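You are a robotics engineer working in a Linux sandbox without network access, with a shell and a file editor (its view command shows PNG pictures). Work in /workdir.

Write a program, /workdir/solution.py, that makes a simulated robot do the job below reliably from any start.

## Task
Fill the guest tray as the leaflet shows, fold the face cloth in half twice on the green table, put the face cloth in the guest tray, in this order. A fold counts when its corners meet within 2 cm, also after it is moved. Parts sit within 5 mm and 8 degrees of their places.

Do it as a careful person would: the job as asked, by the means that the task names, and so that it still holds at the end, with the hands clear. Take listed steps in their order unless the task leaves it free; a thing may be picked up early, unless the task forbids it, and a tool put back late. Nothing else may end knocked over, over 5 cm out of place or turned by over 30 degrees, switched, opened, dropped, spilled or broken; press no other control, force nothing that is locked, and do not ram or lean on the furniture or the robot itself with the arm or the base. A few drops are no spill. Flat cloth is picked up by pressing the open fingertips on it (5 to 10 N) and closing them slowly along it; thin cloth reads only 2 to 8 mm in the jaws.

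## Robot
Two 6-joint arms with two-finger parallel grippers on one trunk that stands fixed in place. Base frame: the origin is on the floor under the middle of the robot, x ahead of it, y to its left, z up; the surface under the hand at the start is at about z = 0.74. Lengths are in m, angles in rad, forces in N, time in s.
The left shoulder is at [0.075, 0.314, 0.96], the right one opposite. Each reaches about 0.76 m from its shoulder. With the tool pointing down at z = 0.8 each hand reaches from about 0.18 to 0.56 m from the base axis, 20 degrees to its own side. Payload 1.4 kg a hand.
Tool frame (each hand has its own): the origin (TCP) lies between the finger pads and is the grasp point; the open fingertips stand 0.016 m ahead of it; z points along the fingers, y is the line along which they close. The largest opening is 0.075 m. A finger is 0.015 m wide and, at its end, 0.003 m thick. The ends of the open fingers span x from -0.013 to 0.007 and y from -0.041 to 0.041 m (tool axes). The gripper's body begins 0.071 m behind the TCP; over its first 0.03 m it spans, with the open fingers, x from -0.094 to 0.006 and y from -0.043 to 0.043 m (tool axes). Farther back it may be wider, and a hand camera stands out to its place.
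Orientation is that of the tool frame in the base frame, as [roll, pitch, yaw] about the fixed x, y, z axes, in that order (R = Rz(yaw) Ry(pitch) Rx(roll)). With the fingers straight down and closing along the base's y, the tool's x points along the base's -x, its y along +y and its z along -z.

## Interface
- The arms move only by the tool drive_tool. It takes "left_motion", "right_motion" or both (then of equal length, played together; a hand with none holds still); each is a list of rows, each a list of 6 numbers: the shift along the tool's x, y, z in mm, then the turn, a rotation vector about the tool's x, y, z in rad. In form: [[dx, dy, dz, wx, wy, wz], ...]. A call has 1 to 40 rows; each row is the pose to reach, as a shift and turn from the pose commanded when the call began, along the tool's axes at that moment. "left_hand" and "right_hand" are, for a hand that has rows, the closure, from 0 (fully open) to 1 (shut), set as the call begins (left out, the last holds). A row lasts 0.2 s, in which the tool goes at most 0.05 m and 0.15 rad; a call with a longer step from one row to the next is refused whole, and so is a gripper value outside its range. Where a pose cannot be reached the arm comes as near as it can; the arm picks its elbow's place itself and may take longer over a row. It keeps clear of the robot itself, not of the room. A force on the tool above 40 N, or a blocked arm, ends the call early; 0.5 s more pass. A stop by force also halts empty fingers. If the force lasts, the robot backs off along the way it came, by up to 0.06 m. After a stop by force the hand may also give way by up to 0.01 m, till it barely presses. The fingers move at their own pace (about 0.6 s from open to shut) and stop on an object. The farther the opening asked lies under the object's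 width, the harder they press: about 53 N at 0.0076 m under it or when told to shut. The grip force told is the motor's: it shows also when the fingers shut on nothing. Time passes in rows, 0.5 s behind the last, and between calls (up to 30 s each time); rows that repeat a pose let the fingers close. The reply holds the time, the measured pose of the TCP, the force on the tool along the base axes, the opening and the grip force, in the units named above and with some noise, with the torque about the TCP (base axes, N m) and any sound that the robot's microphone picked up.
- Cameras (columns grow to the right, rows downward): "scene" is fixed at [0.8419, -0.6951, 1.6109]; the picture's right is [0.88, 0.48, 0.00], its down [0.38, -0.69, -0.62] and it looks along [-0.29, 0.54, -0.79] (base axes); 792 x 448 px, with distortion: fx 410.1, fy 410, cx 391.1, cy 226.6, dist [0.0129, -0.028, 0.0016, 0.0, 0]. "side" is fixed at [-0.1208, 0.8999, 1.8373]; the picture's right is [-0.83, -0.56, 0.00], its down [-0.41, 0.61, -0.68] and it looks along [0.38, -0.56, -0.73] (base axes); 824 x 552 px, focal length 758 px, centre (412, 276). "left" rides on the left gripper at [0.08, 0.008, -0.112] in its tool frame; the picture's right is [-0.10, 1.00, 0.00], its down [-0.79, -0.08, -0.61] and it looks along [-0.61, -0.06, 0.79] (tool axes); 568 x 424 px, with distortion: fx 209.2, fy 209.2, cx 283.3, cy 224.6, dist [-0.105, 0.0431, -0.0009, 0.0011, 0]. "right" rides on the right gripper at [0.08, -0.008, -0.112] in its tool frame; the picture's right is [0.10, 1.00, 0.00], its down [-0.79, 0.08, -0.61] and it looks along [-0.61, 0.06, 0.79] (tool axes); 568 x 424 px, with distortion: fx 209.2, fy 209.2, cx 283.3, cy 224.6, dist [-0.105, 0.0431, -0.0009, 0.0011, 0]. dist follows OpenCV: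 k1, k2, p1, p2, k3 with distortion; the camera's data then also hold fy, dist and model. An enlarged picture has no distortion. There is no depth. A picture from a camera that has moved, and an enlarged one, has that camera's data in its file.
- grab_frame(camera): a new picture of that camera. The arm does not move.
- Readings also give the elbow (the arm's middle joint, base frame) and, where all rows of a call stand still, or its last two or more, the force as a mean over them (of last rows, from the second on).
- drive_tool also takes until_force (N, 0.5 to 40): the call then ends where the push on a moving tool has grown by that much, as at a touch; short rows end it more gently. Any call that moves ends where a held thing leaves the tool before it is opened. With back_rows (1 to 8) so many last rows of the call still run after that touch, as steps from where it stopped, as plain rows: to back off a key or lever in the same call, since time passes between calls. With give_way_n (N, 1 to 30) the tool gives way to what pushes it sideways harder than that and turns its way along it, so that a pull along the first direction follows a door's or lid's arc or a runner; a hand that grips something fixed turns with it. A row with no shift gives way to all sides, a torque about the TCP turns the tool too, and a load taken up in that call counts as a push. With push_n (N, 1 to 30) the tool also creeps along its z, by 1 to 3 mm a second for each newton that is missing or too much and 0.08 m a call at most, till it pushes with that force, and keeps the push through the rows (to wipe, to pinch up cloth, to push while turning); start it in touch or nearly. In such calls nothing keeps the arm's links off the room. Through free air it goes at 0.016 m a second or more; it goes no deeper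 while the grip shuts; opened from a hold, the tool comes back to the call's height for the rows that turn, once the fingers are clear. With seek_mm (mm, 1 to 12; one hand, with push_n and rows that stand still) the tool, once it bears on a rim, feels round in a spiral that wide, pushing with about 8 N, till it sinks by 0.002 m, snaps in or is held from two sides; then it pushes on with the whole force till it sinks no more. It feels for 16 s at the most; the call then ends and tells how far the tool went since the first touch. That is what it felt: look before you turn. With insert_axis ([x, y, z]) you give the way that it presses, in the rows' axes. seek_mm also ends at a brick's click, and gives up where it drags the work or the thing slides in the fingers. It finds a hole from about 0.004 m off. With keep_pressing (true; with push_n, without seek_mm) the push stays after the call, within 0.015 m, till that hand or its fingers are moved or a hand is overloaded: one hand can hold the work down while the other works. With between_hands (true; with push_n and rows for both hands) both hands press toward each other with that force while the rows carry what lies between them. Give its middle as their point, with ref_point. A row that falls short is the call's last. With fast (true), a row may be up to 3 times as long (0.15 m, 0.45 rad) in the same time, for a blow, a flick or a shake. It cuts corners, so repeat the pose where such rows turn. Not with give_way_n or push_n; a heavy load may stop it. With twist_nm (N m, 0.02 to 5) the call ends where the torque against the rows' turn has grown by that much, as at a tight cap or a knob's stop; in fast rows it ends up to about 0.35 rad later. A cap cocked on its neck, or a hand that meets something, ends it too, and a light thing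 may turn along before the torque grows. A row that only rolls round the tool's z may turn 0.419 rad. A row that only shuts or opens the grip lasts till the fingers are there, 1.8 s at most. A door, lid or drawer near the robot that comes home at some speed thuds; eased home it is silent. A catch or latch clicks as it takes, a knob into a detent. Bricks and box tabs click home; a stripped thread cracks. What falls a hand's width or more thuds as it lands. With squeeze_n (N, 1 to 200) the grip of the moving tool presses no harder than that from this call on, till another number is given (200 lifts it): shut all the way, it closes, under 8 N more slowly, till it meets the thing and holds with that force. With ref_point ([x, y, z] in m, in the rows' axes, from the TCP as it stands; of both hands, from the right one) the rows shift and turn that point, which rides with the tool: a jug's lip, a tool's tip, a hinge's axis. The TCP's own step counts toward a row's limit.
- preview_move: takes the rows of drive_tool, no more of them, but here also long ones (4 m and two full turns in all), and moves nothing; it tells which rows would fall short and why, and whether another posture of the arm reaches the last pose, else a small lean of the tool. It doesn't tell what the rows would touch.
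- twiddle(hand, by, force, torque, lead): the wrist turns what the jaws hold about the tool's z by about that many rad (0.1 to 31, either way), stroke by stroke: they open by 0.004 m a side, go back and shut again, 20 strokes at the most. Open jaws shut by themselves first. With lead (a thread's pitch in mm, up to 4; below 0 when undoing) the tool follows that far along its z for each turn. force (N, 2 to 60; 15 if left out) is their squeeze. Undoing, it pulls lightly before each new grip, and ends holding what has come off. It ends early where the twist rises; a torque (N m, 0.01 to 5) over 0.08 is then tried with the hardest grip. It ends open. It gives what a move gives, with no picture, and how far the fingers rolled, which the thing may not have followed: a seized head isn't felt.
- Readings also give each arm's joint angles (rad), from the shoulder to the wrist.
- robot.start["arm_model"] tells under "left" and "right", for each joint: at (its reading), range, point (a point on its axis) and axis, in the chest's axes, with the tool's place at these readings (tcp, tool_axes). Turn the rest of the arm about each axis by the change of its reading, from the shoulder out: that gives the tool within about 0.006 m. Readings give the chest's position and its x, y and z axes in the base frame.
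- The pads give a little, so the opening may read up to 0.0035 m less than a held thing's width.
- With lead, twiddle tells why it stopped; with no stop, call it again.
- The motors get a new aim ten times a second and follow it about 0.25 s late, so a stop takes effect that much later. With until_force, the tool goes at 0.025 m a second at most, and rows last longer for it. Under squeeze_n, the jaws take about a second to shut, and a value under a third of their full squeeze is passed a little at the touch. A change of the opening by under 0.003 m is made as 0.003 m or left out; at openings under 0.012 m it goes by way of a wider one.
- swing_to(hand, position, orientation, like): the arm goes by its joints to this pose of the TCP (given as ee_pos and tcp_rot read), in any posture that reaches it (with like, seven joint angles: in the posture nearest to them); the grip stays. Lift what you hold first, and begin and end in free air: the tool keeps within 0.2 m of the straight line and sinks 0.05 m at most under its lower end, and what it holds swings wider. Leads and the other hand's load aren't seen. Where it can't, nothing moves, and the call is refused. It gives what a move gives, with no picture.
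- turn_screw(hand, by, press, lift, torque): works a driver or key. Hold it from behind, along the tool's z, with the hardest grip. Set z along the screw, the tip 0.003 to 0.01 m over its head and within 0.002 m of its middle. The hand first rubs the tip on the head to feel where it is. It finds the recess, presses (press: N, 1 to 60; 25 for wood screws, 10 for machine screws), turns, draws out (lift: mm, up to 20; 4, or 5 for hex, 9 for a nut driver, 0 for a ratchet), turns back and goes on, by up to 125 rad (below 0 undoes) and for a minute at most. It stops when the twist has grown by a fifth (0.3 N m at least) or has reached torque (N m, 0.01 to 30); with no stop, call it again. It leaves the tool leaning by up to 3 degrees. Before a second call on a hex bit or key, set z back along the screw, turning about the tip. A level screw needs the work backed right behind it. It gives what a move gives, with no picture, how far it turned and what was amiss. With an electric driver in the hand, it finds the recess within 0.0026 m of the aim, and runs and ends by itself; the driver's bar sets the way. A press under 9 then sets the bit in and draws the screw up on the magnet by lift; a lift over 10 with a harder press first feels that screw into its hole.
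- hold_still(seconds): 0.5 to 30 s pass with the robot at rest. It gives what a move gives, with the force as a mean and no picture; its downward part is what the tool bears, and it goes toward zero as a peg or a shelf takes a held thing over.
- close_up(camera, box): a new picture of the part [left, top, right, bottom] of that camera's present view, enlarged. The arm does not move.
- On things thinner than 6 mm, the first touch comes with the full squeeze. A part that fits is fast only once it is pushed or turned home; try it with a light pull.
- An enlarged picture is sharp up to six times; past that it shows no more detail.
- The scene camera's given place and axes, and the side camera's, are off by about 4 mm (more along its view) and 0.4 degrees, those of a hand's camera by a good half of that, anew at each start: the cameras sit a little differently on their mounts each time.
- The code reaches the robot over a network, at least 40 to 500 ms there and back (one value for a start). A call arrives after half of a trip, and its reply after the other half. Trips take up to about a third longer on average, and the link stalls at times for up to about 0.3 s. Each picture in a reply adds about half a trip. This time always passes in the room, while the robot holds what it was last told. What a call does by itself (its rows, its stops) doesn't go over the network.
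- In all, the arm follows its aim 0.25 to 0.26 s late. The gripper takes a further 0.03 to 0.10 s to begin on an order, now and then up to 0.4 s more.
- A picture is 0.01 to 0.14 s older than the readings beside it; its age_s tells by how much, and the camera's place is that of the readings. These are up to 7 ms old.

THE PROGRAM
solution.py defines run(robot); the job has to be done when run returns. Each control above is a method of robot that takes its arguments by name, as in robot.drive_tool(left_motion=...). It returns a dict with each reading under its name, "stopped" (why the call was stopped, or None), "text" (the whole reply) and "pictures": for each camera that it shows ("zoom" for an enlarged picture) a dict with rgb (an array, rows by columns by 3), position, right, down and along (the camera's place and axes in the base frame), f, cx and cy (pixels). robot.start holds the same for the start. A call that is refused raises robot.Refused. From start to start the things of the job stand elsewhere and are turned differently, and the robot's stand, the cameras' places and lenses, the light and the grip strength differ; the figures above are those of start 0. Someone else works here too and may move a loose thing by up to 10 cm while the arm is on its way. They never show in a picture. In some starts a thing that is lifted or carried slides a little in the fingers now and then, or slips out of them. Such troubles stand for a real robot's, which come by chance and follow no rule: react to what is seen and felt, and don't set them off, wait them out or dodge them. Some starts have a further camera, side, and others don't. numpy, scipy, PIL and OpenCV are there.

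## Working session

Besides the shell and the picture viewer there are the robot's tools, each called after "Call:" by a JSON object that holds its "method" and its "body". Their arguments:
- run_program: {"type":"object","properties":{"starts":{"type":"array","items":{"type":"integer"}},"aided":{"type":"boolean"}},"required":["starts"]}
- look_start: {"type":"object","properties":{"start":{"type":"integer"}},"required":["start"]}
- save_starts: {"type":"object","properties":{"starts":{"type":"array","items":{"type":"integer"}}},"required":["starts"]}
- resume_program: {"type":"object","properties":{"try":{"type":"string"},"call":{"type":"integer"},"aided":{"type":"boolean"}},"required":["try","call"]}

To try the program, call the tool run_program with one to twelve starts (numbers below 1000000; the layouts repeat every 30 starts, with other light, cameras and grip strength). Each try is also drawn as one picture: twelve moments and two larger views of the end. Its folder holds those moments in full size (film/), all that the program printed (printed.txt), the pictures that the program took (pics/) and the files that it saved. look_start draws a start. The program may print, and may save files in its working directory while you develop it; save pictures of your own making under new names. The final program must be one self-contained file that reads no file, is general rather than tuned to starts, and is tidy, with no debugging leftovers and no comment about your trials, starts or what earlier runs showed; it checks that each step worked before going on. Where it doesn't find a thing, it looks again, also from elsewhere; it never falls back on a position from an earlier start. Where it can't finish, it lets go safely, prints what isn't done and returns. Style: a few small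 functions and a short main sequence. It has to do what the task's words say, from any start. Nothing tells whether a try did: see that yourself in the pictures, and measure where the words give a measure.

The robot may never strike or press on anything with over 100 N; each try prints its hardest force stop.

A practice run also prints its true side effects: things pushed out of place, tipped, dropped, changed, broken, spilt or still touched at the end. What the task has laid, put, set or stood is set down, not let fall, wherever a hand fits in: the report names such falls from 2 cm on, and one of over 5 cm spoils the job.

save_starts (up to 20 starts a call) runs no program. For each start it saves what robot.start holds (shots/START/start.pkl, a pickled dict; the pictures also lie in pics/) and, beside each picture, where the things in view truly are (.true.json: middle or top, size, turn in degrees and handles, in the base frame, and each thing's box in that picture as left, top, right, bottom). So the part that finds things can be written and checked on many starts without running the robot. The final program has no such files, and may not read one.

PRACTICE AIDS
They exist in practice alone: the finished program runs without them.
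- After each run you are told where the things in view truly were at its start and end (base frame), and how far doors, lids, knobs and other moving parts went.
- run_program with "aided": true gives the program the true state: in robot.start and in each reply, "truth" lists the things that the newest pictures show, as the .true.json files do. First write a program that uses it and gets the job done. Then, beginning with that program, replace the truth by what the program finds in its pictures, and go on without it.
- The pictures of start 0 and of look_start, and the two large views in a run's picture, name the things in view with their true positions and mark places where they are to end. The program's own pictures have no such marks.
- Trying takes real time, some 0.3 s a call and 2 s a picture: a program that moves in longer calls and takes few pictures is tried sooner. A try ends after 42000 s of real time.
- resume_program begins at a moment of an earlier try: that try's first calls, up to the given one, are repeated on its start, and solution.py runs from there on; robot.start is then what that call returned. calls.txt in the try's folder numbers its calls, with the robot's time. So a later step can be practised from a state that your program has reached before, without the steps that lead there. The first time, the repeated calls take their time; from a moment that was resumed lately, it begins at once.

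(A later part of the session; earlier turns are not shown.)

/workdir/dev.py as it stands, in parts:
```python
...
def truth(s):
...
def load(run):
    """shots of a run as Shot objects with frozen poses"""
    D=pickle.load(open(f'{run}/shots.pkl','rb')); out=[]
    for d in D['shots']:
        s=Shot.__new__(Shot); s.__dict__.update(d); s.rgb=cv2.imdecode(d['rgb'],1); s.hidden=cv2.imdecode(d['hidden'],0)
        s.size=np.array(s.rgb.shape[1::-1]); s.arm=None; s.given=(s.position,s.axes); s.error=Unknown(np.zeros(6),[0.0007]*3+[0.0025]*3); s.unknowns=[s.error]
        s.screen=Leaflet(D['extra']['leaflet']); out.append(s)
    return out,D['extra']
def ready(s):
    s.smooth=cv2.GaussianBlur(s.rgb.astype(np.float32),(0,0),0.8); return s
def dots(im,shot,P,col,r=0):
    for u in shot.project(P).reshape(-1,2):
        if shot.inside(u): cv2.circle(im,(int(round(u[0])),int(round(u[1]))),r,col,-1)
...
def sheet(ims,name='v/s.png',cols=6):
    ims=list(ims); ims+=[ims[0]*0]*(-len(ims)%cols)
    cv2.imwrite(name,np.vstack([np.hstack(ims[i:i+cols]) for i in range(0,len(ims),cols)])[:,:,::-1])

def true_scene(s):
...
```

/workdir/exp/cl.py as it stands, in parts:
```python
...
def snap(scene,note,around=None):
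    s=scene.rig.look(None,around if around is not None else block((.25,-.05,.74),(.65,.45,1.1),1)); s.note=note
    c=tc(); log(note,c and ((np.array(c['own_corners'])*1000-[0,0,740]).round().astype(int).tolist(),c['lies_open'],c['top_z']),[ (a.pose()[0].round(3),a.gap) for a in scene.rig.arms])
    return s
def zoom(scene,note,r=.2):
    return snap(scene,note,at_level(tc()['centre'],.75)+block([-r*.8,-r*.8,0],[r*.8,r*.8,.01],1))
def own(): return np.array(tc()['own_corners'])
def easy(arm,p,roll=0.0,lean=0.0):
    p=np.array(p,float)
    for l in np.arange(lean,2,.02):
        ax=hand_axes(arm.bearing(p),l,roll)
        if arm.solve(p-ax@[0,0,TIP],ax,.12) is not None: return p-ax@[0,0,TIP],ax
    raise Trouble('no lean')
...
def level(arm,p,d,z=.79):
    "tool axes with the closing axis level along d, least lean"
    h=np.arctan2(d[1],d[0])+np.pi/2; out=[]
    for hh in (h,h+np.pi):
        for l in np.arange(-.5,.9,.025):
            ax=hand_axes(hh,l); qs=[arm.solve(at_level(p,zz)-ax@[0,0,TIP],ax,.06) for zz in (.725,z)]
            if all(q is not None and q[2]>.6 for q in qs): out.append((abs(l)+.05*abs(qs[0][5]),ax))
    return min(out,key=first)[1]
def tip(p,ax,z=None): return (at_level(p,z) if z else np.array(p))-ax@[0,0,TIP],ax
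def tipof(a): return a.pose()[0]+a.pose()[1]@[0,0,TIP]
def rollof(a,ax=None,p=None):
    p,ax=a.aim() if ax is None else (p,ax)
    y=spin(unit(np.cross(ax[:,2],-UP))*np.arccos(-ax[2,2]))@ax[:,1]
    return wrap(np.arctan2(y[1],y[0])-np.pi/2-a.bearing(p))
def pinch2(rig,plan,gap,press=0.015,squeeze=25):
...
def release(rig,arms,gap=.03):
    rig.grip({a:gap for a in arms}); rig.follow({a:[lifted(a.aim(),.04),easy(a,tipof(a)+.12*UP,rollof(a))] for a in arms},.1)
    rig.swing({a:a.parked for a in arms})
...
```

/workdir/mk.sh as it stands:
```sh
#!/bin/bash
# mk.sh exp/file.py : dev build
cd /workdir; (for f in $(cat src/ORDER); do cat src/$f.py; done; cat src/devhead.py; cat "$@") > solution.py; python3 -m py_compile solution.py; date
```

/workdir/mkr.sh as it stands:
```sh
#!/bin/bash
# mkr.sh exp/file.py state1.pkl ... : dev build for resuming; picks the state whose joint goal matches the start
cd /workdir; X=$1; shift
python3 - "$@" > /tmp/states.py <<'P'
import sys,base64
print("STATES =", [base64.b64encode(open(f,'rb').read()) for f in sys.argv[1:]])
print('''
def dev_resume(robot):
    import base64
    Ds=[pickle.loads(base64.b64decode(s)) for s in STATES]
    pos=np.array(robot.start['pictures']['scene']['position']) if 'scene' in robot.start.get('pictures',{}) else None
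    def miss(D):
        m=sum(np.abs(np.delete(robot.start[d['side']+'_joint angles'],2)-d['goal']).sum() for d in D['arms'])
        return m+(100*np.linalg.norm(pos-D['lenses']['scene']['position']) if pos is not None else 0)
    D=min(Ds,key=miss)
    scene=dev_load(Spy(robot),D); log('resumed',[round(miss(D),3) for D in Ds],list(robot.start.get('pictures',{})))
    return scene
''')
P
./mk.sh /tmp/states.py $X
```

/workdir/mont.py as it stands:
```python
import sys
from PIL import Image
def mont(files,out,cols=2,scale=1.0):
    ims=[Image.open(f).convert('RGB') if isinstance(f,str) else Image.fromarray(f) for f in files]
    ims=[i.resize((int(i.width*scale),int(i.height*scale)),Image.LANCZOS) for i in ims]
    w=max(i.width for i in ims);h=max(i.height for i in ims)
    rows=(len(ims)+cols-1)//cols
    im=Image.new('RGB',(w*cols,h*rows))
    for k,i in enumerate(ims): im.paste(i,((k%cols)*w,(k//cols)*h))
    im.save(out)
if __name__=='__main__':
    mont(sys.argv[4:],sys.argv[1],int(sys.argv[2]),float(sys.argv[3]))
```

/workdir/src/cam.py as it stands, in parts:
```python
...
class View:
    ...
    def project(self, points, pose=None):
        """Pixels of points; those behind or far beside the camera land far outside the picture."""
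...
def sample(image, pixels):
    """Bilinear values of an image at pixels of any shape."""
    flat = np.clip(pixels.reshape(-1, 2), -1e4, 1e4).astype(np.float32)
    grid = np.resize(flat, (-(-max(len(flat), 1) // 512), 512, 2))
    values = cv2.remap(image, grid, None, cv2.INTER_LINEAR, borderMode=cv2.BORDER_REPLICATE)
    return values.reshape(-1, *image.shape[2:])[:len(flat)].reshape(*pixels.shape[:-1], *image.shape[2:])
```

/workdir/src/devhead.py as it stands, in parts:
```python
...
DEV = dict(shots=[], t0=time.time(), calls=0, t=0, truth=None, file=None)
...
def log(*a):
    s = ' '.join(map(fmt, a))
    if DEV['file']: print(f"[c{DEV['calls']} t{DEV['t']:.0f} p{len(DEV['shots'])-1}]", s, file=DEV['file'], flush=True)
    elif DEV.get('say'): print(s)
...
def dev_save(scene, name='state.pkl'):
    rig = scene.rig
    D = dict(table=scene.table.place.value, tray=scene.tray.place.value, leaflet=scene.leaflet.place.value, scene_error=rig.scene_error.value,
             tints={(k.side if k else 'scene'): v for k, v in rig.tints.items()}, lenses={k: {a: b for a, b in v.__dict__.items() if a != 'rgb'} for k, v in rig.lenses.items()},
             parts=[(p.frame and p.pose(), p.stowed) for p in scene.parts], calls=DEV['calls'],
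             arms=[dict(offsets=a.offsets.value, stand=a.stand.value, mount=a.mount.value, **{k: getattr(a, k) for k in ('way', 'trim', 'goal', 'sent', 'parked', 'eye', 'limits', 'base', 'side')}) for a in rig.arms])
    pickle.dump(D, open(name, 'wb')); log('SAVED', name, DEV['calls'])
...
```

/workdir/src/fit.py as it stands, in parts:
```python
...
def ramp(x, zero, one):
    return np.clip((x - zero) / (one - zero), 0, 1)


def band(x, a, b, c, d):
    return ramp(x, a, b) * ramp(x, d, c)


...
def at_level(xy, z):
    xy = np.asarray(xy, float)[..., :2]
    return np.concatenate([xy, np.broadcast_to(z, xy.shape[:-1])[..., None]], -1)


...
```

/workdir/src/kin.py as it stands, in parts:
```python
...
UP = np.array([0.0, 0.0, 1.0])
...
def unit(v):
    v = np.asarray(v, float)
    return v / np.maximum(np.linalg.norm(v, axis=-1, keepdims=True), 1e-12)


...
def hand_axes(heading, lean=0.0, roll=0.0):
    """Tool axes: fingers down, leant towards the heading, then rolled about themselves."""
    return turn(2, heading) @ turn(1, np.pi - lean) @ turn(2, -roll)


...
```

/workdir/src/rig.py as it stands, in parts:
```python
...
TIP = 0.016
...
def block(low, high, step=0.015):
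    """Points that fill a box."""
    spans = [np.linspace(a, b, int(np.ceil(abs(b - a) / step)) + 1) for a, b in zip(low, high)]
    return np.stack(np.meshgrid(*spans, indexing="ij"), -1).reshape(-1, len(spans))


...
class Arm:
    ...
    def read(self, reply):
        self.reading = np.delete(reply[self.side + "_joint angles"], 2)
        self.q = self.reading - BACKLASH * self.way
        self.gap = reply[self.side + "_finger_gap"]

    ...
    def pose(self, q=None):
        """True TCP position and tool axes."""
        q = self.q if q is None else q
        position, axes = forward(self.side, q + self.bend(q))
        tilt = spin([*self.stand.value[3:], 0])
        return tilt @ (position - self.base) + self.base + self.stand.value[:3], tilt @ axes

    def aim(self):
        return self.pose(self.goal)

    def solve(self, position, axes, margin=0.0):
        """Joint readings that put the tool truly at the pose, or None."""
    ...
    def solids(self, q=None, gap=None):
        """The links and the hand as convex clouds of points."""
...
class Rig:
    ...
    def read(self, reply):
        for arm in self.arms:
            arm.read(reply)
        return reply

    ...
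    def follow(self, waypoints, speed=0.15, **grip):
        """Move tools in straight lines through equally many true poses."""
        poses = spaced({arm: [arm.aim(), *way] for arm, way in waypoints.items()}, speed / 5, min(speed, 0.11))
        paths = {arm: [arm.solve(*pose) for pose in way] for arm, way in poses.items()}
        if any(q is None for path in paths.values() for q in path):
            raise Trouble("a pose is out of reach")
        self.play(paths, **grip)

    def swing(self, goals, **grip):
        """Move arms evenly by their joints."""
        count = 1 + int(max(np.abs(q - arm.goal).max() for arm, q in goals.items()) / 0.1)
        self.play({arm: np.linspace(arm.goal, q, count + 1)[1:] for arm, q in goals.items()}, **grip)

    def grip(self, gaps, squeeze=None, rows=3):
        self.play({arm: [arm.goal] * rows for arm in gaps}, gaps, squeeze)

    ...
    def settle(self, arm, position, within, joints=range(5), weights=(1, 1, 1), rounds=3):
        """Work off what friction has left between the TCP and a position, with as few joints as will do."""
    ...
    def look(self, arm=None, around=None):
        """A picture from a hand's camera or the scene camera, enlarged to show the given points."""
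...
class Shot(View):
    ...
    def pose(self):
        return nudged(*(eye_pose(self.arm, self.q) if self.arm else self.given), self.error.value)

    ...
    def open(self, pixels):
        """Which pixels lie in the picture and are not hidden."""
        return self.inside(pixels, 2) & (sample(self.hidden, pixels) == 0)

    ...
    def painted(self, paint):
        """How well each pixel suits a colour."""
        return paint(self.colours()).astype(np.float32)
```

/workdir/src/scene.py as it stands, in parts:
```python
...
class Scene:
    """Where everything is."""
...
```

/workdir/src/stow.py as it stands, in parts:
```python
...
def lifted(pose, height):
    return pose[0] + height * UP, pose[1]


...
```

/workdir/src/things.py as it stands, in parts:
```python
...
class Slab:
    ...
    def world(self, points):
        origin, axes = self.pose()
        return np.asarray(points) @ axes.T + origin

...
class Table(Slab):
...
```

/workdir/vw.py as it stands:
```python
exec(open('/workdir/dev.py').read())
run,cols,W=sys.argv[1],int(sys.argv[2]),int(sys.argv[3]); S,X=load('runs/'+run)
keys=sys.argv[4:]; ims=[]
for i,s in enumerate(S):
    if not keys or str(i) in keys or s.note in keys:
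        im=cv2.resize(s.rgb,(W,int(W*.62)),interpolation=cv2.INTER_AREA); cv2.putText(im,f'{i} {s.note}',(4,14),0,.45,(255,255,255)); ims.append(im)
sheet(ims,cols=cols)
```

Call:
{"method": "resume_program", "body": {"try": "018_start0", "call": 274, "aided": true}}

```text
start 0: the program ran to its end; ended at 558 s after 26 calls; force stops 0; side effects: guest cloth is still touched; picture: runs/019_start0/film.png
truly, at the start (base frame, m): guest tray middle [0.494, -0.181, 0.753], turned 104.0 degrees; round soap dish middle [0.315, 0.438, 0.751], turned 122.0 degrees; round honey soap middle [0.547, 0.342, 0.754], turned -68.0 degrees; hand salve pot middle [0.645, 0.225, 0.761], turned -125.0 degrees; votive candle middle [0.38, 0.326, 0.765], turned -129.0 degrees; lip balm tube middle [0.373, 0.241, 0.773], turned -109.0 degrees; face cloth middle [0.483, 0.064, 0.763], its own corners [[0.505, 0.058, 0.743], [0.509, -0.043, 0.747], [0.458, 0.081, 0.798], [0.541, 0.178, 0.743]], 24% lying open; green table top [0.61, 0.05, 0.74], turned -90.0 degrees; guest tray top [0.545, -0.169, 0.746], turned 104.0 degrees
truly, at the end (base frame, m): guest tray middle [0.494, -0.181, 0.753], turned 104.0 degrees; round soap dish middle [0.412, -0.264, 0.757], turned -18.0 degrees; round honey soap middle [0.413, -0.264, 0.766], turned -157.0 degrees; hand salve pot middle [0.368, -0.19, 0.767], turned -153.0 degrees; votive candle middle [0.397, -0.129, 0.771], turned 158.0 degrees; lip balm tube middle [0.425, -0.19, 0.779], turned 177.0 degrees; face cloth middle [0.394, 0.131, 0.793], its own corners [[0.312, 0.032, 0.752], [0.343, 0.191, 0.907], [0.358, 0.213, 0.893], [0.313, 0.028, 0.743]], 31% lying open; green table top [0.61, 0.05, 0.74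], turned -90.0 degrees; guest tray top [0.545, -0.169, 0.746], turned 104.0 degrees; guest tray leaflet middle [0.835, 0.085, 0.873], turned -90.0 degrees
08); zoom(scene,'over')
    ~~~~~~~~~~^^^^^^^^^^^^^^^^^^^^^^^^^^^^^^^^
  File "solution.py", line 347, in follow
    raise Trouble("a pose is out of reach")
<run_path>.Trouble: a pose is out of reach
```

```bash
cd /workdir; cat runs/019_start0/log.txt | cut -c1-250 | tail -n +3; python3 vw.py 019_start0 4 400 iron shut flat over fold1 fold2
```

```text
[c277 t522 p0] pressed [0.2819, 0.0109] [0.2782, 0.0095, 0.7425] [-2.0, -1.2, 11.1] lean 0.0 roll 1.4053
[c277 t522 p0] pressed [0.2879, 0.2911] [0.2816, 0.2914, 0.7409] [-2.9, 4.0, 24.3] lean 0.0 roll 0.8246
[c280 t526 p2] shut 0.0025 [0.2868, 0.0187, 0.7423]
[c281 t526 p3] shut 0.0028 [0.2909, 0.2829, 0.7409]
[c283 t526 p5] x [[[290, 19, 7], [297, 285, 13], [327, 301, 3], [314, 11, 2]], 0.56, 0.759] [[[0.291, 0.284, 0.757], 0.0028], [[0.286, 0.018, 0.758], 0.0025]]
[c285 t532 p6] over [[[335, 24, 51], [357, 287, 59], [330, 302, 8], [311, 10, 3]], 0.51, 0.799] [[[0.349, 0.285, 0.805], 0.0028], [[0.333, 0.023, 0.805], 0.0025]]
[c289 t534 p9] x [[[328, 27, 14], [348, 287, 21], [335, 304, 5], [314, 9, 3]], 0.51, 0.761] [[[0.343, 0.286, 0.766], 0.0028], [[0.325, 0.026, 0.767], 0.0025]]
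[c293 t543 p10] fold1 [[[315, 18, 13], [339, 295, 19], [339, 301, 6], [317, 14, 3]], 0.5, 0.759] [[[0.259, 0.357, 1.06], 0.0397], [[0.255, -0.364, 1.067], 0.0403]]
[c293 t543 p10] SAVED fold1.pkl 293
[c295 t549 p10] pressed [0.398, 0.2832] [0.3953, 0.284, 0.7439] [-1.4, 0.9, 10.8] lean 0.0 roll -0.0316
[c297 t553 p11] shut 0.0074 [0.3947, 0.276, 0.7435]
[c300 t558 p13] over [[[312, 32, 12], [344, 192, 167], [358, 214, 153], [313, 28, 3]], 0.31, 0.909] [[[0.388, 0.17, 0.899], 0.0065], [[0.255, -0.364, 1.067], 0.0403]]
[c300 t558 p13] Traceback (most recent call last):
  File "solution.py", line 1535, in guarded
    try: f(scene,scene.rig,*scene.rig.arms)
         ~^^^^^^^^^^^^^^^^^^^^^^^^^^^^^^^^^
  File "solution.py", line 1598, in main
    rig.follow({L:[P(t) for t in T[5:9]]},.08); zoom(scene,'over')
    ~~~~~~~~~~^^^^^^^^^^^^^^^^^^^^^^^^^^^^^^^^
  File "solution.py", line 347, in follow
    raise Trouble("a pose is out of reach")
<run_path>.Trouble: a pose is out of reach

[c300 t558 p13] real time 256 cpu 1
```

View /workdir/v/s.png

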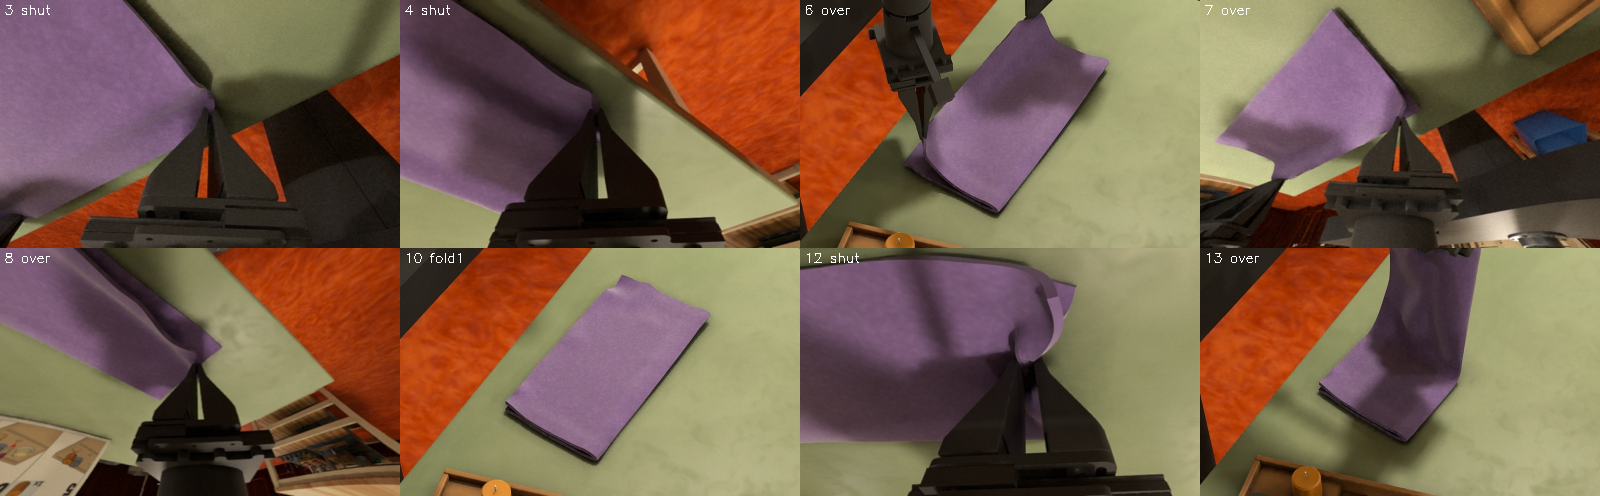

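```bash
cd /workdir
cat > exp/c7.py <<'E'
def ends():
    O=own(); return (O[1]+O[2])/2,(O[0]+O[3])/2
def main(scene,rig,L,R):
    snap(scene,'start')
    A,B=ends(); u=unit((B-A)*[1,1,0]); v=np.cross(UP,u); w=.05
    gap=.035; bite=.026; p=A+w*v+(bite-gap/2)*u; g=B+w*v-.015*u
    plan=pinch2(rig,{L:(p,u)},gap); ax=plan[L][1]; zoom(scene,'x')
    arc=lambda t:at_level(p+(g-p)*(t/np.pi+(1-np.cos(t))/2)/2,.752+.012*t/np.pi+.125*np.sin(t))
    P=lambda t:tip(arc(t),ax)
    T=np.linspace(.2,np.pi,11)
    rig.follow({L:[P(t) for t in T[:5]]},.08); zoom(scene,'over')
    rig.follow({L:[P(t) for t in T[5:9]]},.08); zoom(scene,'over')
    rig.follow({L:[P(t) for t in T[9:]]},.08); zoom(scene,'over',.12); rig.look(L).note='over'
    release(rig,[L],.04); zoom(scene,'fold2',.12); dev_save(scene,'rough2.pkl')
    A,B=ends(); p=A+w*v-(bite-gap/2)*u
    plan=pinch2(rig,{L:(p,u)},gap); ax=plan[L][1]; zoom(scene,'x'); g=B+w*v-bite*u
    rig.follow({L:[tip(p-.01*u,ax,.775),tip(g-.03*u,ax,.83),tip(g-.07*u,ax,.865),tip(g-.03*u,ax,.83),tip(g-.01*u,ax,.8)]},.08); zoom(scene,'over',.12); g=ends()[1]+w*v-bite*u
    rig.follow({L:[tip(g,ax,.77),tip(g,ax,.757),tip(g,ax,.757)]},.06); zoom(scene,'over',.12)
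    release(rig,[L],.04); zoom(scene,'fold2',.12)
    dev_save(scene)
E
./mkr.sh "exp/cl.py exp/c7.py" runs/019_start0/fold1.pkl
```

```text
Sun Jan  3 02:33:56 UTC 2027
```

Call:
{"method": "resume_program", "body": {"try": "019_start0", "call": 293, "aided": true}}

```text
start 0: the program ran to its end; ended at 594 s after 32 calls; force stops 0; side effects: none; picture: runs/020_start0/film.png
truly, at the start (base frame, m): guest tray middle [0.494, -0.181, 0.753], turned 104.0 degrees; round soap dish middle [0.315, 0.438, 0.751], turned 122.0 degrees; round honey soap middle [0.547, 0.342, 0.754], turned -68.0 degrees; hand salve pot middle [0.645, 0.225, 0.761], turned -125.0 degrees; votive candle middle [0.38, 0.326, 0.765], turned -129.0 degrees; lip balm tube middle [0.373, 0.241, 0.773], turned -109.0 degrees; face cloth middle [0.483, 0.064, 0.763], its own corners [[0.505, 0.058, 0.743], [0.509, -0.043, 0.747], [0.458, 0.081, 0.798], [0.541, 0.178, 0.743]], 24% lying open; green table top [0.61, 0.05, 0.74], turned -90.0 degrees; guest tray top [0.545, -0.169, 0.746], turned 104.0 degrees
truly, at the end (base frame, m): guest tray middle [0.494, -0.181, 0.753], turned 104.0 degrees; round soap dish middle [0.412, -0.264, 0.757], turned -18.0 degrees; round honey soap middle [0.413, -0.264, 0.766], turned -157.0 degrees; hand salve pot middle [0.368, -0.19, 0.767], turned -153.0 degrees; votive candle middle [0.397, -0.129, 0.771], turned 158.0 degrees; lip balm tube middle [0.425, -0.19, 0.779], turned 177.0 degrees; face cloth middle [0.384, 0.088, 0.755], its own corners [[0.32, 0.025, 0.749], [0.335, -0.011, 0.763], [0.326, 0.017, 0.769], [0.321, 0.022, 0.743]], 26% lying open; green table top [0.61, 0.05, 0.74], turned -90.0 degrees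; guest tray top [0.545, -0.169, 0.746], turned 104.0 degrees
```

```bash
cd /workdir; cat runs/020_start0/log.txt | cut -c1-170 | tail -n +2; python3 vw.py 020_start0 4 400 iron shut flat over fold1 fold2
```

```text
[c294 t0 p0] start [[[315, 18, 13], [339, 295, 19], [339, 301, 6], [317, 14, 3]], 0.5, 0.759] [[[0.259, 0.357, 1.06], 0.0397], [[0.255, -0.364, 1.067], 0.0403]]
[c296 t549 p0] pressed [0.3881, 0.2855] [0.3851, 0.2867, 0.7434] [0.2, 0.5, 12.0] lean 0.0 roll -0.0371
[c298 t553 p1] shut 0.005 [0.3855, 0.2801, 0.7433]
[c300 t553 p3] x [[[315, 19, 12], [354, 278, 33], [353, 303, 14], [316, 15, 3]], 0.49, 0.773] [[[0.386, 0.28, 0.759], 0.005], [[0.255, -0.364, 1.067], 0.0403]]
[c302 t557 p4] over [[[314, 19, 12], [345, 174, 163], [342, 197, 146], [316, 15, 3]], 0.34, 0.903] [[[0.379, 0.178, 0.893], 0.0047], [[0.255, -0.364, 1.067], 0.0403]]
[c304 t560 p5] over [[[314, 19, 12], [337, 57, 118], [334, 80, 104], [316, 15, 3]], 0.25, 0.858] [[[0.37, 0.062, 0.849], 0.0047], [[0.255, -0.364, 1.067], 0.0403]]
[c306 t562 p6] over [[[315, 19, 13], [335, 18, 54], [339, 40, 49], [316, 15, 3]], 0.24, 0.794] [[[0.367, 0.026, 0.784], 0.0047], [[0.255, -0.364, 1.067], 0.0403]]
[c311 t570 p8] fold2 [[[315, 19, 10], [324, -19, 8], [327, 3, 25], [317, 16, 3]], 0.27, 0.785] [[[0.257, 0.357, 1.06], 0.0397], [[0.255, -0.364, 1.067], 0.0403]]
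[c311 t570 p8] SAVED rough2.pkl 311
[c313 t576 p8] pressed [0.376, -0.0036] [0.3739, -0.005, 0.7496] [-0.8, 0.0, 10.8] lean 0.0 roll 0.684
[c315 t580 p9] shut 0.0028 [0.3747, -0.0041, 0.7448]
[c317 t580 p11] x [[[316, 19, 9], [330, -20, 3], [328, 2, 23], [317, 15, 3]], 0.26, 0.783] [[[0.375, -0.004, 0.761], 0.0028], [[0.255, -0.364, 1.067], 0.0403]]
[c319 t585 p12] over [[[315, 20, 12], [352, 9, 47], [321, 33, 53], [316, 16, 3]], 0.25, 0.808] [[[0.37, 0.049, 0.817], 0.0028], [[0.255, -0.364, 1.067], 0.0403]]
[c321 t587 p13] over [[[315, 20, 11], [350, 8, 39], [323, 32, 41], [316, 16, 3]], 0.25, 0.783] [[[0.364, 0.045, 0.78], 0.0028], [[0.255, -0.364, 1.066], 0.0403]]
[c325 t594 p14] fold2 [[[320, 25, 9], [335, -11, 23], [326, 17, 29], [321, 22, 3]], 0.26, 0.791] [[[0.255, 0.357, 1.062], 0.04], [[0.255, -0.364, 1.066], 0.0403]]
[c325 t594 p14] SAVED state.pkl 325
[c325 t594 p14] real time 238 cpu 1
```

View /workdir/v/s.png

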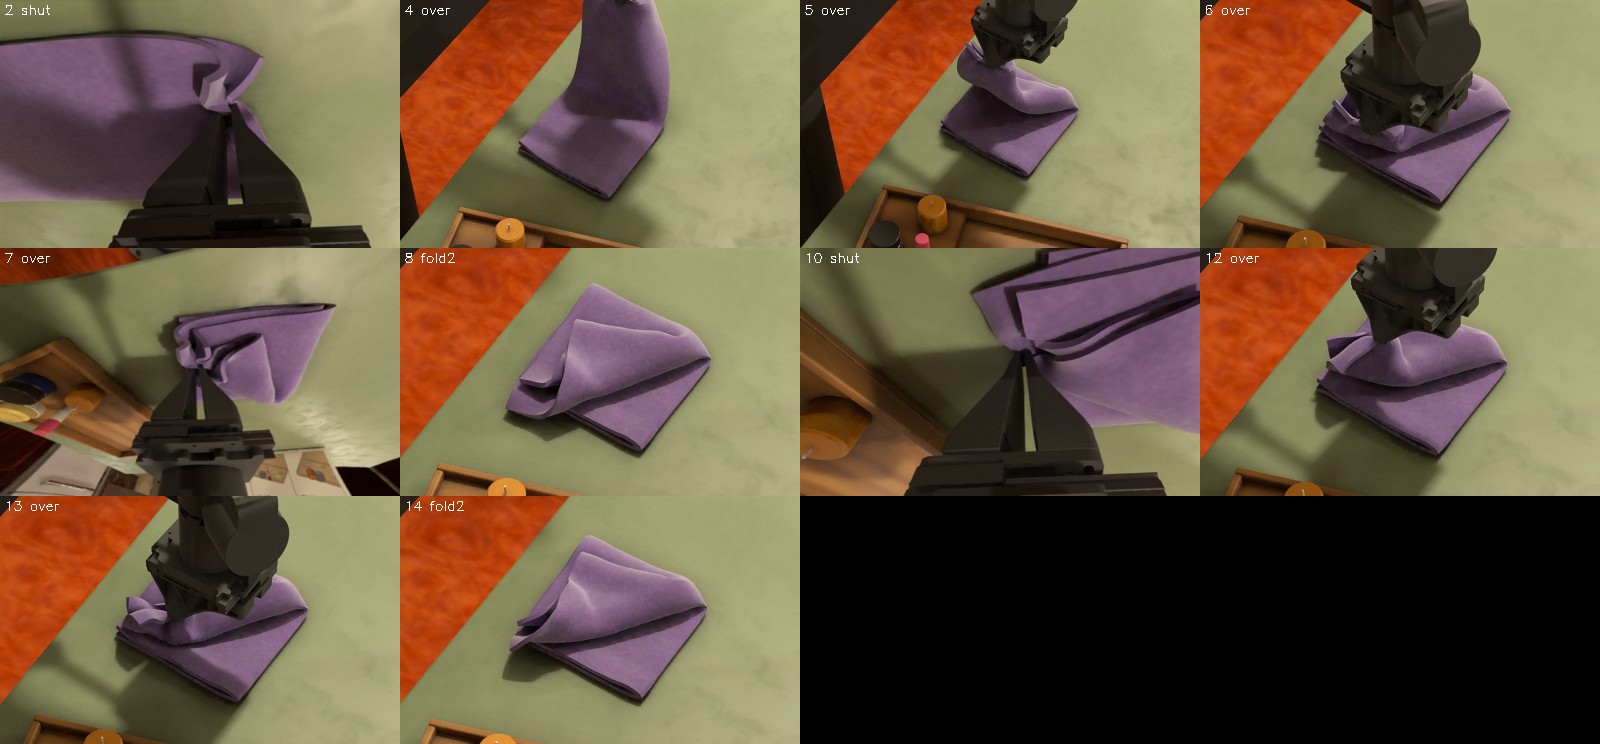

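```bash
cd /workdir
cat > src/outline.py <<'E'


# ------------------------------------------------------- the cloth's outline

SIDE, CELL = 0.3, 0.002


def is_purple(c):
    return ramp(c[..., 1] + 0.5 * np.minimum(c[..., 0], 0.3) - 0.1 * np.clip(c[..., 2], -1.5, 0.5), 0.3, 0.54) * band(c[..., 0], 0.03, 0.1, 0.5, 0.65)


def cloth_outline(scene, shots, height):
    """The outline, anticlockwise, of what looks like cloth at this height in every shot that sees it."""
    spans = [np.arange(-size / 2 - 0.04, size / 2 + 0.04, CELL) for size in scene.table.size]
    cells = scene.table.world(at_level(np.stack(np.meshgrid(*spans), -1), height))
    votes = np.full(cells.shape[:2], 2.0, np.float32)
    for shot in shots:
        pixels = shot.project(cells)
        votes = np.where(shot.open(pixels), np.minimum(votes, sample(shot.painted(is_purple), pixels)), votes)
    mask = cv2.GaussianBlur(votes % 2, (0, 0), 0.7) > 0.5
    loops = cv2.findContours(mask.astype(np.uint8), cv2.RETR_EXTERNAL, cv2.CHAIN_APPROX_NONE)[0]
    loop = max(loops, key=cv2.contourArea)[:, 0]
    return cells[loop[:, 1], loop[:, 0], :2]


def quadrangle(outline):
    """The corners, anticlockwise, where the four straight sides of an outline meet."""
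    corners = cv2.boxPoints(cv2.minAreaRect(outline.astype(np.float32))).astype(float)
    for _ in range(3):
        ways = unit(np.roll(corners, -1, 0) - corners)
        nearest = np.abs(np.sum((outline[:, None] - corners) * ways[:, ::-1] * [1, -1], -1)).argmin(1)
        lines = np.array([cv2.fitLine((1000 * outline[nearest == i]).astype(np.float32), cv2.DIST_HUBER, 2, 0.01, 0.01)[:, 0] for i in range(4)])
        normals = lines[:, 1::-1] * [1, -1]
        offsets = np.sum(normals * lines[:, 2:], 1) / 1000
        corners = np.array([np.linalg.solve(normals[[i - 1, i]], offsets[[i - 1, i]]) for i in range(4)])
    return corners
E
echo "kin cam rig fit things parts survey scene stow outline" > src/ORDER
python3 - <<'E'
exec(open('dev.py').read())
ims=[]
for run,i in (('018_start0',4),('019_start0',10),('020_start0',8),('014_start0',3)):
    S,X=load('runs/'+run); s=ready(S[i]); sc=Scene(None,Table(X['table']),None,None)
    t=time.time(); o=cloth_outline(sc,[s],.005); q=quadrangle(o); print(time.time()-t,(q*1000).round().tolist(),[t['own_corners'] for t in s.truth if 'own_corners' in t])
    im=s.rgb.copy(); dots(im,s,at_level(o,.745),(255,255,0)); dots(im,s,at_level(q,.745),(255,0,0),3); ims.append(im)
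sheet(ims,cols=2)
for s in range(30):
    T=truth(s); b=T['bay']['c']; print(s,b[:2],round(np.hypot(b[0]-.06,b[1]-.3),2),round(np.hypot(b[0]-.06,b[1]+.3),2),end='; ')
E
```

```text
0.05949091911315918 [[295.0, 12.0], [585.0, -16.0], [617.0, 283.0], [320.0, 299.0]] [[[0.584, -0.013, 0.743], [0.613, 0.283, 0.743], [0.321, 0.293, 0.75], [0.295, 0.013, 0.743]]]
0.047713518142700195 [[306.0, 12.0], [458.0, -6.0], [477.0, 299.0], [326.0, 312.0]] [[[0.315, 0.018, 0.753], [0.339, 0.295, 0.759], [0.339, 0.301, 0.746], [0.317, 0.014, 0.743]]]
0.03580117225646973 [[311.0, -17.0], [458.0, 9.0], [468.0, 151.0], [308.0, 167.0]] [[[0.315, 0.019, 0.75], [0.324, -0.019, 0.748], [0.327, 0.003, 0.765], [0.317, 0.016, 0.743]]]
0.038782596588134766 [[290.0, -27.0], [481.0, -17.0], [553.0, 157.0], [456.0, 422.0]] [[[0.379, 0.195, 0.76], [0.501, 0.315, 0.745], [0.479, 0.1, 0.743], [0.303, -0.007, 0.745]]]
0 [ 0.545 -0.169] 0.67 0.5; 1 [ 0.373 -0.298] 0.67 0.31; 2 [ 0.572 -0.134] 0.67 0.54; 3 [ 0.478 -0.218] 0.67 0.43; 4 [ 0.424 -0.183] 0.6 0.38; 5 [ 0.561 -0.231] 0.73 0.51; 6 [ 0.501 -0.142] 0.62 0.47; 7 [ 0.445 -0.22 ] 0.65 0.39; 8 [ 0.599 -0.296] 0.8 0.54; 9 [ 0.465 -0.282] 0.71 0.41; 10 [ 0.461 -0.302] 0.72 0.4; 11 [ 0.331 -0.143] 0.52 0.31; 12 [ 0.409 -0.194] 0.6 0.36; 13 [ 0.426 -0.3  ] 0.7 0.37; 14 [ 0.393 -0.37 ] 0.75 0.34; 15 [ 0.543 -0.143] 0.66 0.51; 16 [ 0.53  -0.215] 0.7 0.48; 17 [ 0.471 -0.22 ] 0.66 0.42; 18 [ 0.491 -0.271] 0.72 0.43; 19 [ 0.347 -0.279] 0.65 0.29; 20 [ 0.506 -0.086] 0.59 0.49; 21 [ 0.412 -0.345] 0.73 0.35; 22 [ 0.422 -0.165] 0.59 0.39; 23 [ 0.403 -0.264] 0.66 0.34; 24 [ 0.526 -0.177] 0.67 0.48; 25 [ 0.509 -0.306] 0.75 0.45; 26 [ 0.416 -0.235] 0.64 0.36; 27 [ 0.435 -0.297] 0.71 0.38; 28 [ 0.493 -0.129] 0.61 0.47; 29 [ 0.375 -0.294] 0.67 0.32; 
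```

View /workdir/v/s.png

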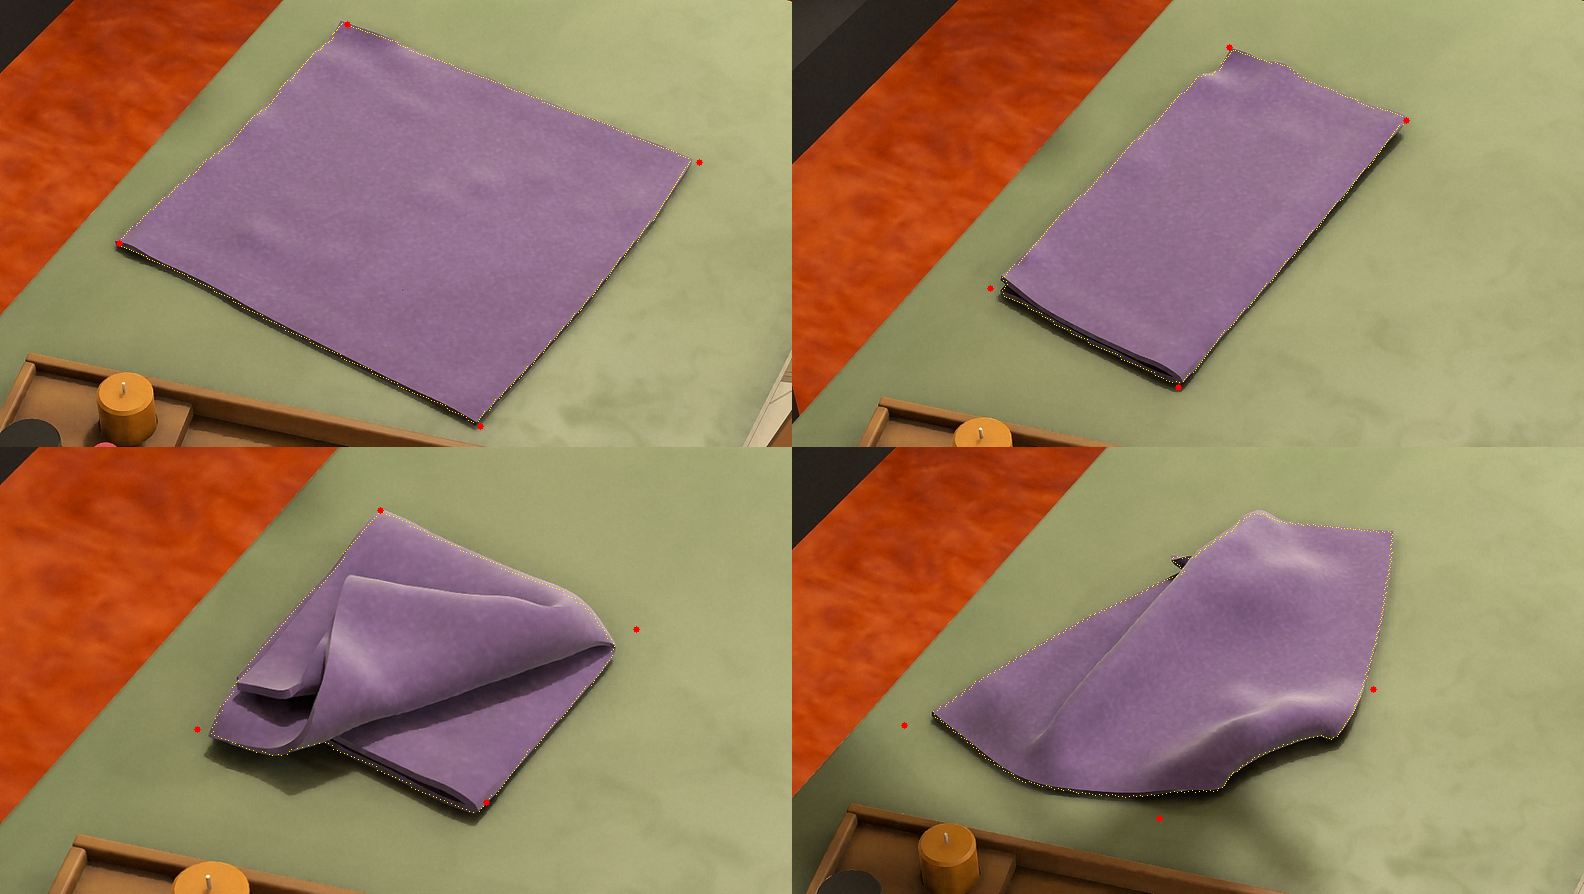

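```bash
cd /workdir && cat >> exp/cl.py <<'E'
def apart(rig,poses,gap=.04):
    P=[np.concatenate(a.solids(a.solve(*poses[a]),gap)[1:]) for a in rig.arms]
    return cKDTree(P[0]).query(P[1])[0].min()
def quad(scene,note,z=.012,r=.2):
    q=quadrangle(cloth_outline(scene,[zoom(scene,note,r)],z)); q=np.roll(q,-np.argmin(q.sum(1)),0); log('quad',(q*1000).round()); return at_level(q,0.)
E
cat > exp/c8.py <<'E'
X=np.array([1.,0,0]); Y=np.array([0,1.,0])
def main(scene,rig,L,R):
    snap(scene,'start'); c=quad(scene,'x').mean(0); ax=hand_axes(0)
    rig.swing({L:L.solve(*tip(c,ax,.82))},gaps={L:.075})
    rig.follow({L:[tip(c,ax,.76),tip(c,ax,.741),tip(c,ax,.741)]},.06); log(tipof(L),DEV['last']['left_wrist_force'])
    rig.follow({L:[tip(c+t*(np.array([.45,.11,0])-c),hand_axes(-1.5*t),.741) for t in np.linspace(0,1,6)]},.08)
    release(rig,[L],.075); q=quad(scene,'fold1'); dev_save(scene,'strip.pkl')
    O=own(); K=(O[0]+O[3])/2; u=unit(q[1]-q[0]); v=np.cross(UP,u)
    pl=K+.018*unit(u-v); pr=q[0]+.012*u+.01*v
    plan={L:(pl,u+v),R:(pr,v)}; room=apart(rig,{a:tip(p,level(a,p,d),.745) for a,(p,d) in plan.items()}); log('apart',room)
    plan=pinch2(rig,plan,.045); zoom(scene,'x'); r={a:rollof(a) for a in plan}
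    def at(s,h):
        poses={a:easy(a,at_level(plan[a][0]+s*u,.74+h),r[a],.3*min(1,max(0,h-.03)/.05)) for a in plan}; log('apart',s,h,apart(rig,poses,0.)); return poses
    def go(*pts,speed=.1):
        W=[at(*p) for p in pts]; rig.follow({a:[w[a] for w in W] for a in plan},speed)
    go((.005,.03),(.05,.15),(.1,.24),(.1,.31),(-.01,.31)); snap(scene,'over')
    go((.03,.275),(.1,.21),(.15,.15)); snap(scene,'over')
    go((.1,.125),(.05,.08)); zoom(scene,'over',.14); O=own(); d=((O[1]+O[2])/2-K)*[1,1,0]; log('shift',d)
    plan={a:(p+d,ax) for a,(p,ax) in plan.items()}
    go((.015,.045),(0,.02),(0,.02),speed=.06); zoom(scene,'over',.14)
    release(rig,plan,.045); quad(scene,'fold2',.02,.12)
    dev_save(scene)
E
./mkr.sh "exp/cl.py exp/c8.py" runs/019_start0/fold1.pkl; python3 - <<'E'
exec(open('dev.py').read()); exec(open('exp/cl.py').read())
sc=true_scene(0); rig=sc.rig; L,R=rig.arms
plan={L:(np.array([.313,.167,0]),[1,1]),R:(np.array([.312,.05,0]),[0,1])}
print(apart(rig,{a:tip(p,level(a,p,d),.745) for a,(p,d) in plan.items()}))
r={a:rollof(a,level(a,p,d),p) for a,(p,d) in plan.items()}
for s,h in ((0,.03),(.05,.15),(.1,.31),(0,.31),(.15,.15)): print(apart(rig,{a:easy(a,at_level(plan[a][0]+[s,0,0],.74+h),r[a],.3*min(1,max(0,h-.03)/.05)) for a in plan}))
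E
```

```text
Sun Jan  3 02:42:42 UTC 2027
0.0008194971143519006
0.0008194972291406295
0.007054292354116557
0.026210884463335703
0.004643728166476233
0.010162235837312246
```

```bash
cd /workdir && sed -i 's/plan={L:(pl,u+v),R:(pr,v)}/plan={L:(pl,u+v),R:(pr,v)}/' exp/c8.py && python3 - <<'E'
exec(open('dev.py').read()); exec(open('exp/cl.py').read())
sc=true_scene(0); rig=sc.rig; L,R=rig.arms
pl,pr=np.array([.313,.167,0]),np.array([.312,.05,0])
for hl in (45,0,-45,-90):
  for hr in (0,45,90):
    out=[]
    for ll,lr in itertools.product((0,.3,.6,.75),repeat=2):
        P={L:tip(pl,hand_axes(np.radians(hl),ll),.745),R:tip(pr,hand_axes(np.radians(hr),lr),.745)}
        if all(a.solve(*P[a],.03) is not None for a in P): out.append((round(apart(rig,P),3),ll,lr))
    print(hl,hr,[tuple(map(float,o)) for o in sorted(out)[::-1][:4]])
E
```

```text
45 0 [(0.01, 0.0, 0.3), (0.007, 0.3, 0.0), (0.007, 0.0, 0.6), (0.006, 0.3, 0.6)]
45 45 [(0.016, 0.3, 0.75), (0.016, 0.0, 0.75), (0.016, 0.0, 0.6), (0.008, 0.0, 0.3)]
45 90 [(0.022, 0.3, 0.75), (0.02, 0.0, 0.75), (0.009, 0.3, 0.6), (0.009, 0.0, 0.6)]
0 0 [(0.024, 0.75, 0.0), (0.018, 0.0, 0.75), (0.013, 0.3, 0.0), (0.012, 0.0, 0.6)]
0 45 [(0.026, 0.3, 0.75), (0.026, 0.0, 0.75), (0.016, 0.6, 0.75), (0.015, 0.0, 0.6)]
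0 90 [(0.047, 0.0, 0.75), (0.046, 0.6, 0.75), (0.045, 0.75, 0.75), (0.038, 0.3, 0.75)]
-45 0 [(0.026, 0.75, 0.0), (0.022, 0.75, 0.6), (0.02, 0.75, 0.3), (0.015, 0.6, 0.0)]
-45 45 [(0.025, 0.75, 0.75), (0.017, 0.6, 0.75), (0.016, 0.75, 0.6), (0.015, 0.0, 0.75)]
-45 90 [(0.049, 0.75, 0.75), (0.042, 0.6, 0.75), (0.033, 0.75, 0.6), (0.028, 0.6, 0.6)]
-90 0 [(0.042, 0.75, 0.0), (0.033, 0.75, 0.3), (0.032, 0.75, 0.6), (0.031, 0.75, 0.75)]
-90 45 [(0.049, 0.75, 0.75), (0.041, 0.75, 0.6), (0.032, 0.6, 0.75), (0.027, 0.6, 0.6)]
-90 90 [(0.071, 0.75, 0.75), (0.054, 0.75, 0.6), (0.054, 0.6, 0.75), (0.036, 0.6, 0.6)]
```

```bash
cd /workdir && python3 - <<'E'
s=open('exp/cl.py').read()
s+='''
def toe(p,ax,z=None): return (at_level(p,z) if z else np.array(p))-ax@[.004,0,TIP],ax
def pinch3(rig,plan,gap,press=.012):
    rig.swing({a:a.solve(*toe(p-.08*ax[:,2],ax,.86)) for a,(p,ax) in plan.items()},gaps={a:gap for a in plan})
    rig.follow({a:[toe(p,ax,z) for z in (.8,.765,.765,.765)] for a,(p,ax) in plan.items()},.07)
    for a,(p,ax) in plan.items(): rig.settle(a,toe(p,ax,.765)[0],.002,weights=(1,1,.2),rounds=2)
    rig.follow({a:[lifted(a.aim(),.743-press-.765)]*2 for a in plan},.05)
    for a in plan: log('pressed',plan[a][0][:2],tipof(a),DEV['last'][a.side+'_wrist_force'])
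    for a in plan: rig.look(a,a.pose()[0]+block([-.05]*3,[.05]*3,1)).note='pressed'
    rig.grip({a:0.0 for a in plan},25,7)
    for a in plan: log('shut',a.gap,tipof(a)); rig.look(a,a.pose()[0]+block([-.05]*3,[.05]*3,1)).note='shut'
def release3(rig,arms,gap=.04):
    rig.grip({a:gap for a in arms}); rig.follow({a:[lifted(a.aim(),.05),(a.aim()[0]+.08*UP-.08*a.aim()[1][:,2],a.aim()[1])] for a in arms},.1)
    rig.swing({a:a.parked for a in arms})
'''
open('exp/cl.py','w').write(s)
s=open('exp/c8.py').read()
a=s.index("    pl=K+"); b=s.index("    def go(")
s=s[:a]+'''    gap=.04; bite=.028; h=np.arctan2(u[1],u[0])
    plan={L:(K+(bite-gap/2)*u-.012*v,hand_axes(h-1.2,.7)),R:(q[0]+(bite-gap/2)*u+.014*v,hand_axes(h+1.2,.7))}
    pinch3(rig,plan,gap); zoom(scene,'x')
    def at(s,h):
        poses={a:toe(p+s*u,ax,.74+h) for a,(p,ax) in plan.items()}; return poses
'''+s[b:]
s=s.replace("release(rig,plan,.045)","release3(rig,plan,.04)")
open('exp/c8.py','w').write(s)
exec(open('dev.py').read()); exec(open('exp/cl.py').read())
sc=true_scene(0); rig=sc.rig; L,R=rig.arms
plan={L:(np.array([.31,.17,0]),hand_axes(-1.2,.7)),R:(np.array([.31,.053,0]),hand_axes(1.2,.7))}
for s,h in ((0,-.01),(.05,.15),(.1,.31),(-.01,.31),(.15,.15)): print(apart(rig,{a:toe(p+[s,0,0],ax,.74+h) for a,(p,ax) in plan.items()}),L.solve(*toe(plan[L][0]+[s,0,0],plan[L][1],.74+h)))
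print([a.solve(*toe(p-.08*ax[:,2],ax,.86)) for a,(p,ax) in plan.items()])
E
./mkr.sh "exp/cl.py exp/c8.py" runs/019_start0/fold1.pkl
```

```text
0.026849743081088843 [ 0.2441  0.3736  2.6909 -0.3789  1.0096 -0.8234]
0.02684972211557796 [ 0.1985 -0.0256  2.2318  0.5062  0.9906 -0.8726]
0.026849704812722152 [ 0.1671  0.1265  1.4225  1.1825  0.9782 -0.9072]
0.0268497454185648 [ 0.2498 -0.2899  1.8069  1.1653  1.0121 -0.8173]
0.026849691460694446 [ 0.1461  0.34    1.7997  0.605   0.9702 -0.9307]
[array([ 0.0331, -0.247 ,  2.5366,  0.5315,  0.9318, -1.061 ]), array([ 0.8468,  0.0988,  2.2725,  0.0902,  1.3359, -0.2677])]
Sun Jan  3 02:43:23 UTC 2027
```

Call:
{"method": "resume_program", "body": {"try": "019_start0", "call": 293, "aided": true}}

```text
start 0: the program ran to its end; ended at 601 s after 32 calls; force stops 0; side effects: none; picture: runs/021_start0/film.png
truly, at the start (base frame, m): guest tray middle [0.494, -0.181, 0.753], turned 104.0 degrees; round soap dish middle [0.315, 0.438, 0.751], turned 122.0 degrees; round honey soap middle [0.547, 0.342, 0.754], turned -68.0 degrees; hand salve pot middle [0.645, 0.225, 0.761], turned -125.0 degrees; votive candle middle [0.38, 0.326, 0.765], turned -129.0 degrees; lip balm tube middle [0.373, 0.241, 0.773], turned -109.0 degrees; face cloth middle [0.483, 0.064, 0.763], its own corners [[0.505, 0.058, 0.743], [0.509, -0.043, 0.747], [0.458, 0.081, 0.798], [0.541, 0.178, 0.743]], 24% lying open; green table top [0.61, 0.05, 0.74], turned -90.0 degrees; guest tray top [0.545, -0.169, 0.746], turned 104.0 degrees
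truly, at the end (base frame, m): guest tray middle [0.494, -0.181, 0.753], turned 104.0 degrees; round soap dish middle [0.412, -0.264, 0.757], turned -18.0 degrees; round honey soap middle [0.413, -0.264, 0.766], turned -157.0 degrees; hand salve pot middle [0.368, -0.19, 0.767], turned -153.0 degrees; votive candle middle [0.397, -0.129, 0.771], turned 158.0 degrees; lip balm tube middle [0.425, -0.19, 0.779], turned 177.0 degrees; face cloth middle [0.408, 0.122, 0.756], its own corners [[0.344, 0.163, 0.755], [0.422, 0.215, 0.743], [0.304, 0.153, 0.743], [0.323, 0.173, 0.743]], 28% lying open; green table top [0.61, 0.05, 0.74], turned -90.0 degrees; guest tray top [0.545, -0.169, 0.746], turned 104.0 degrees
```

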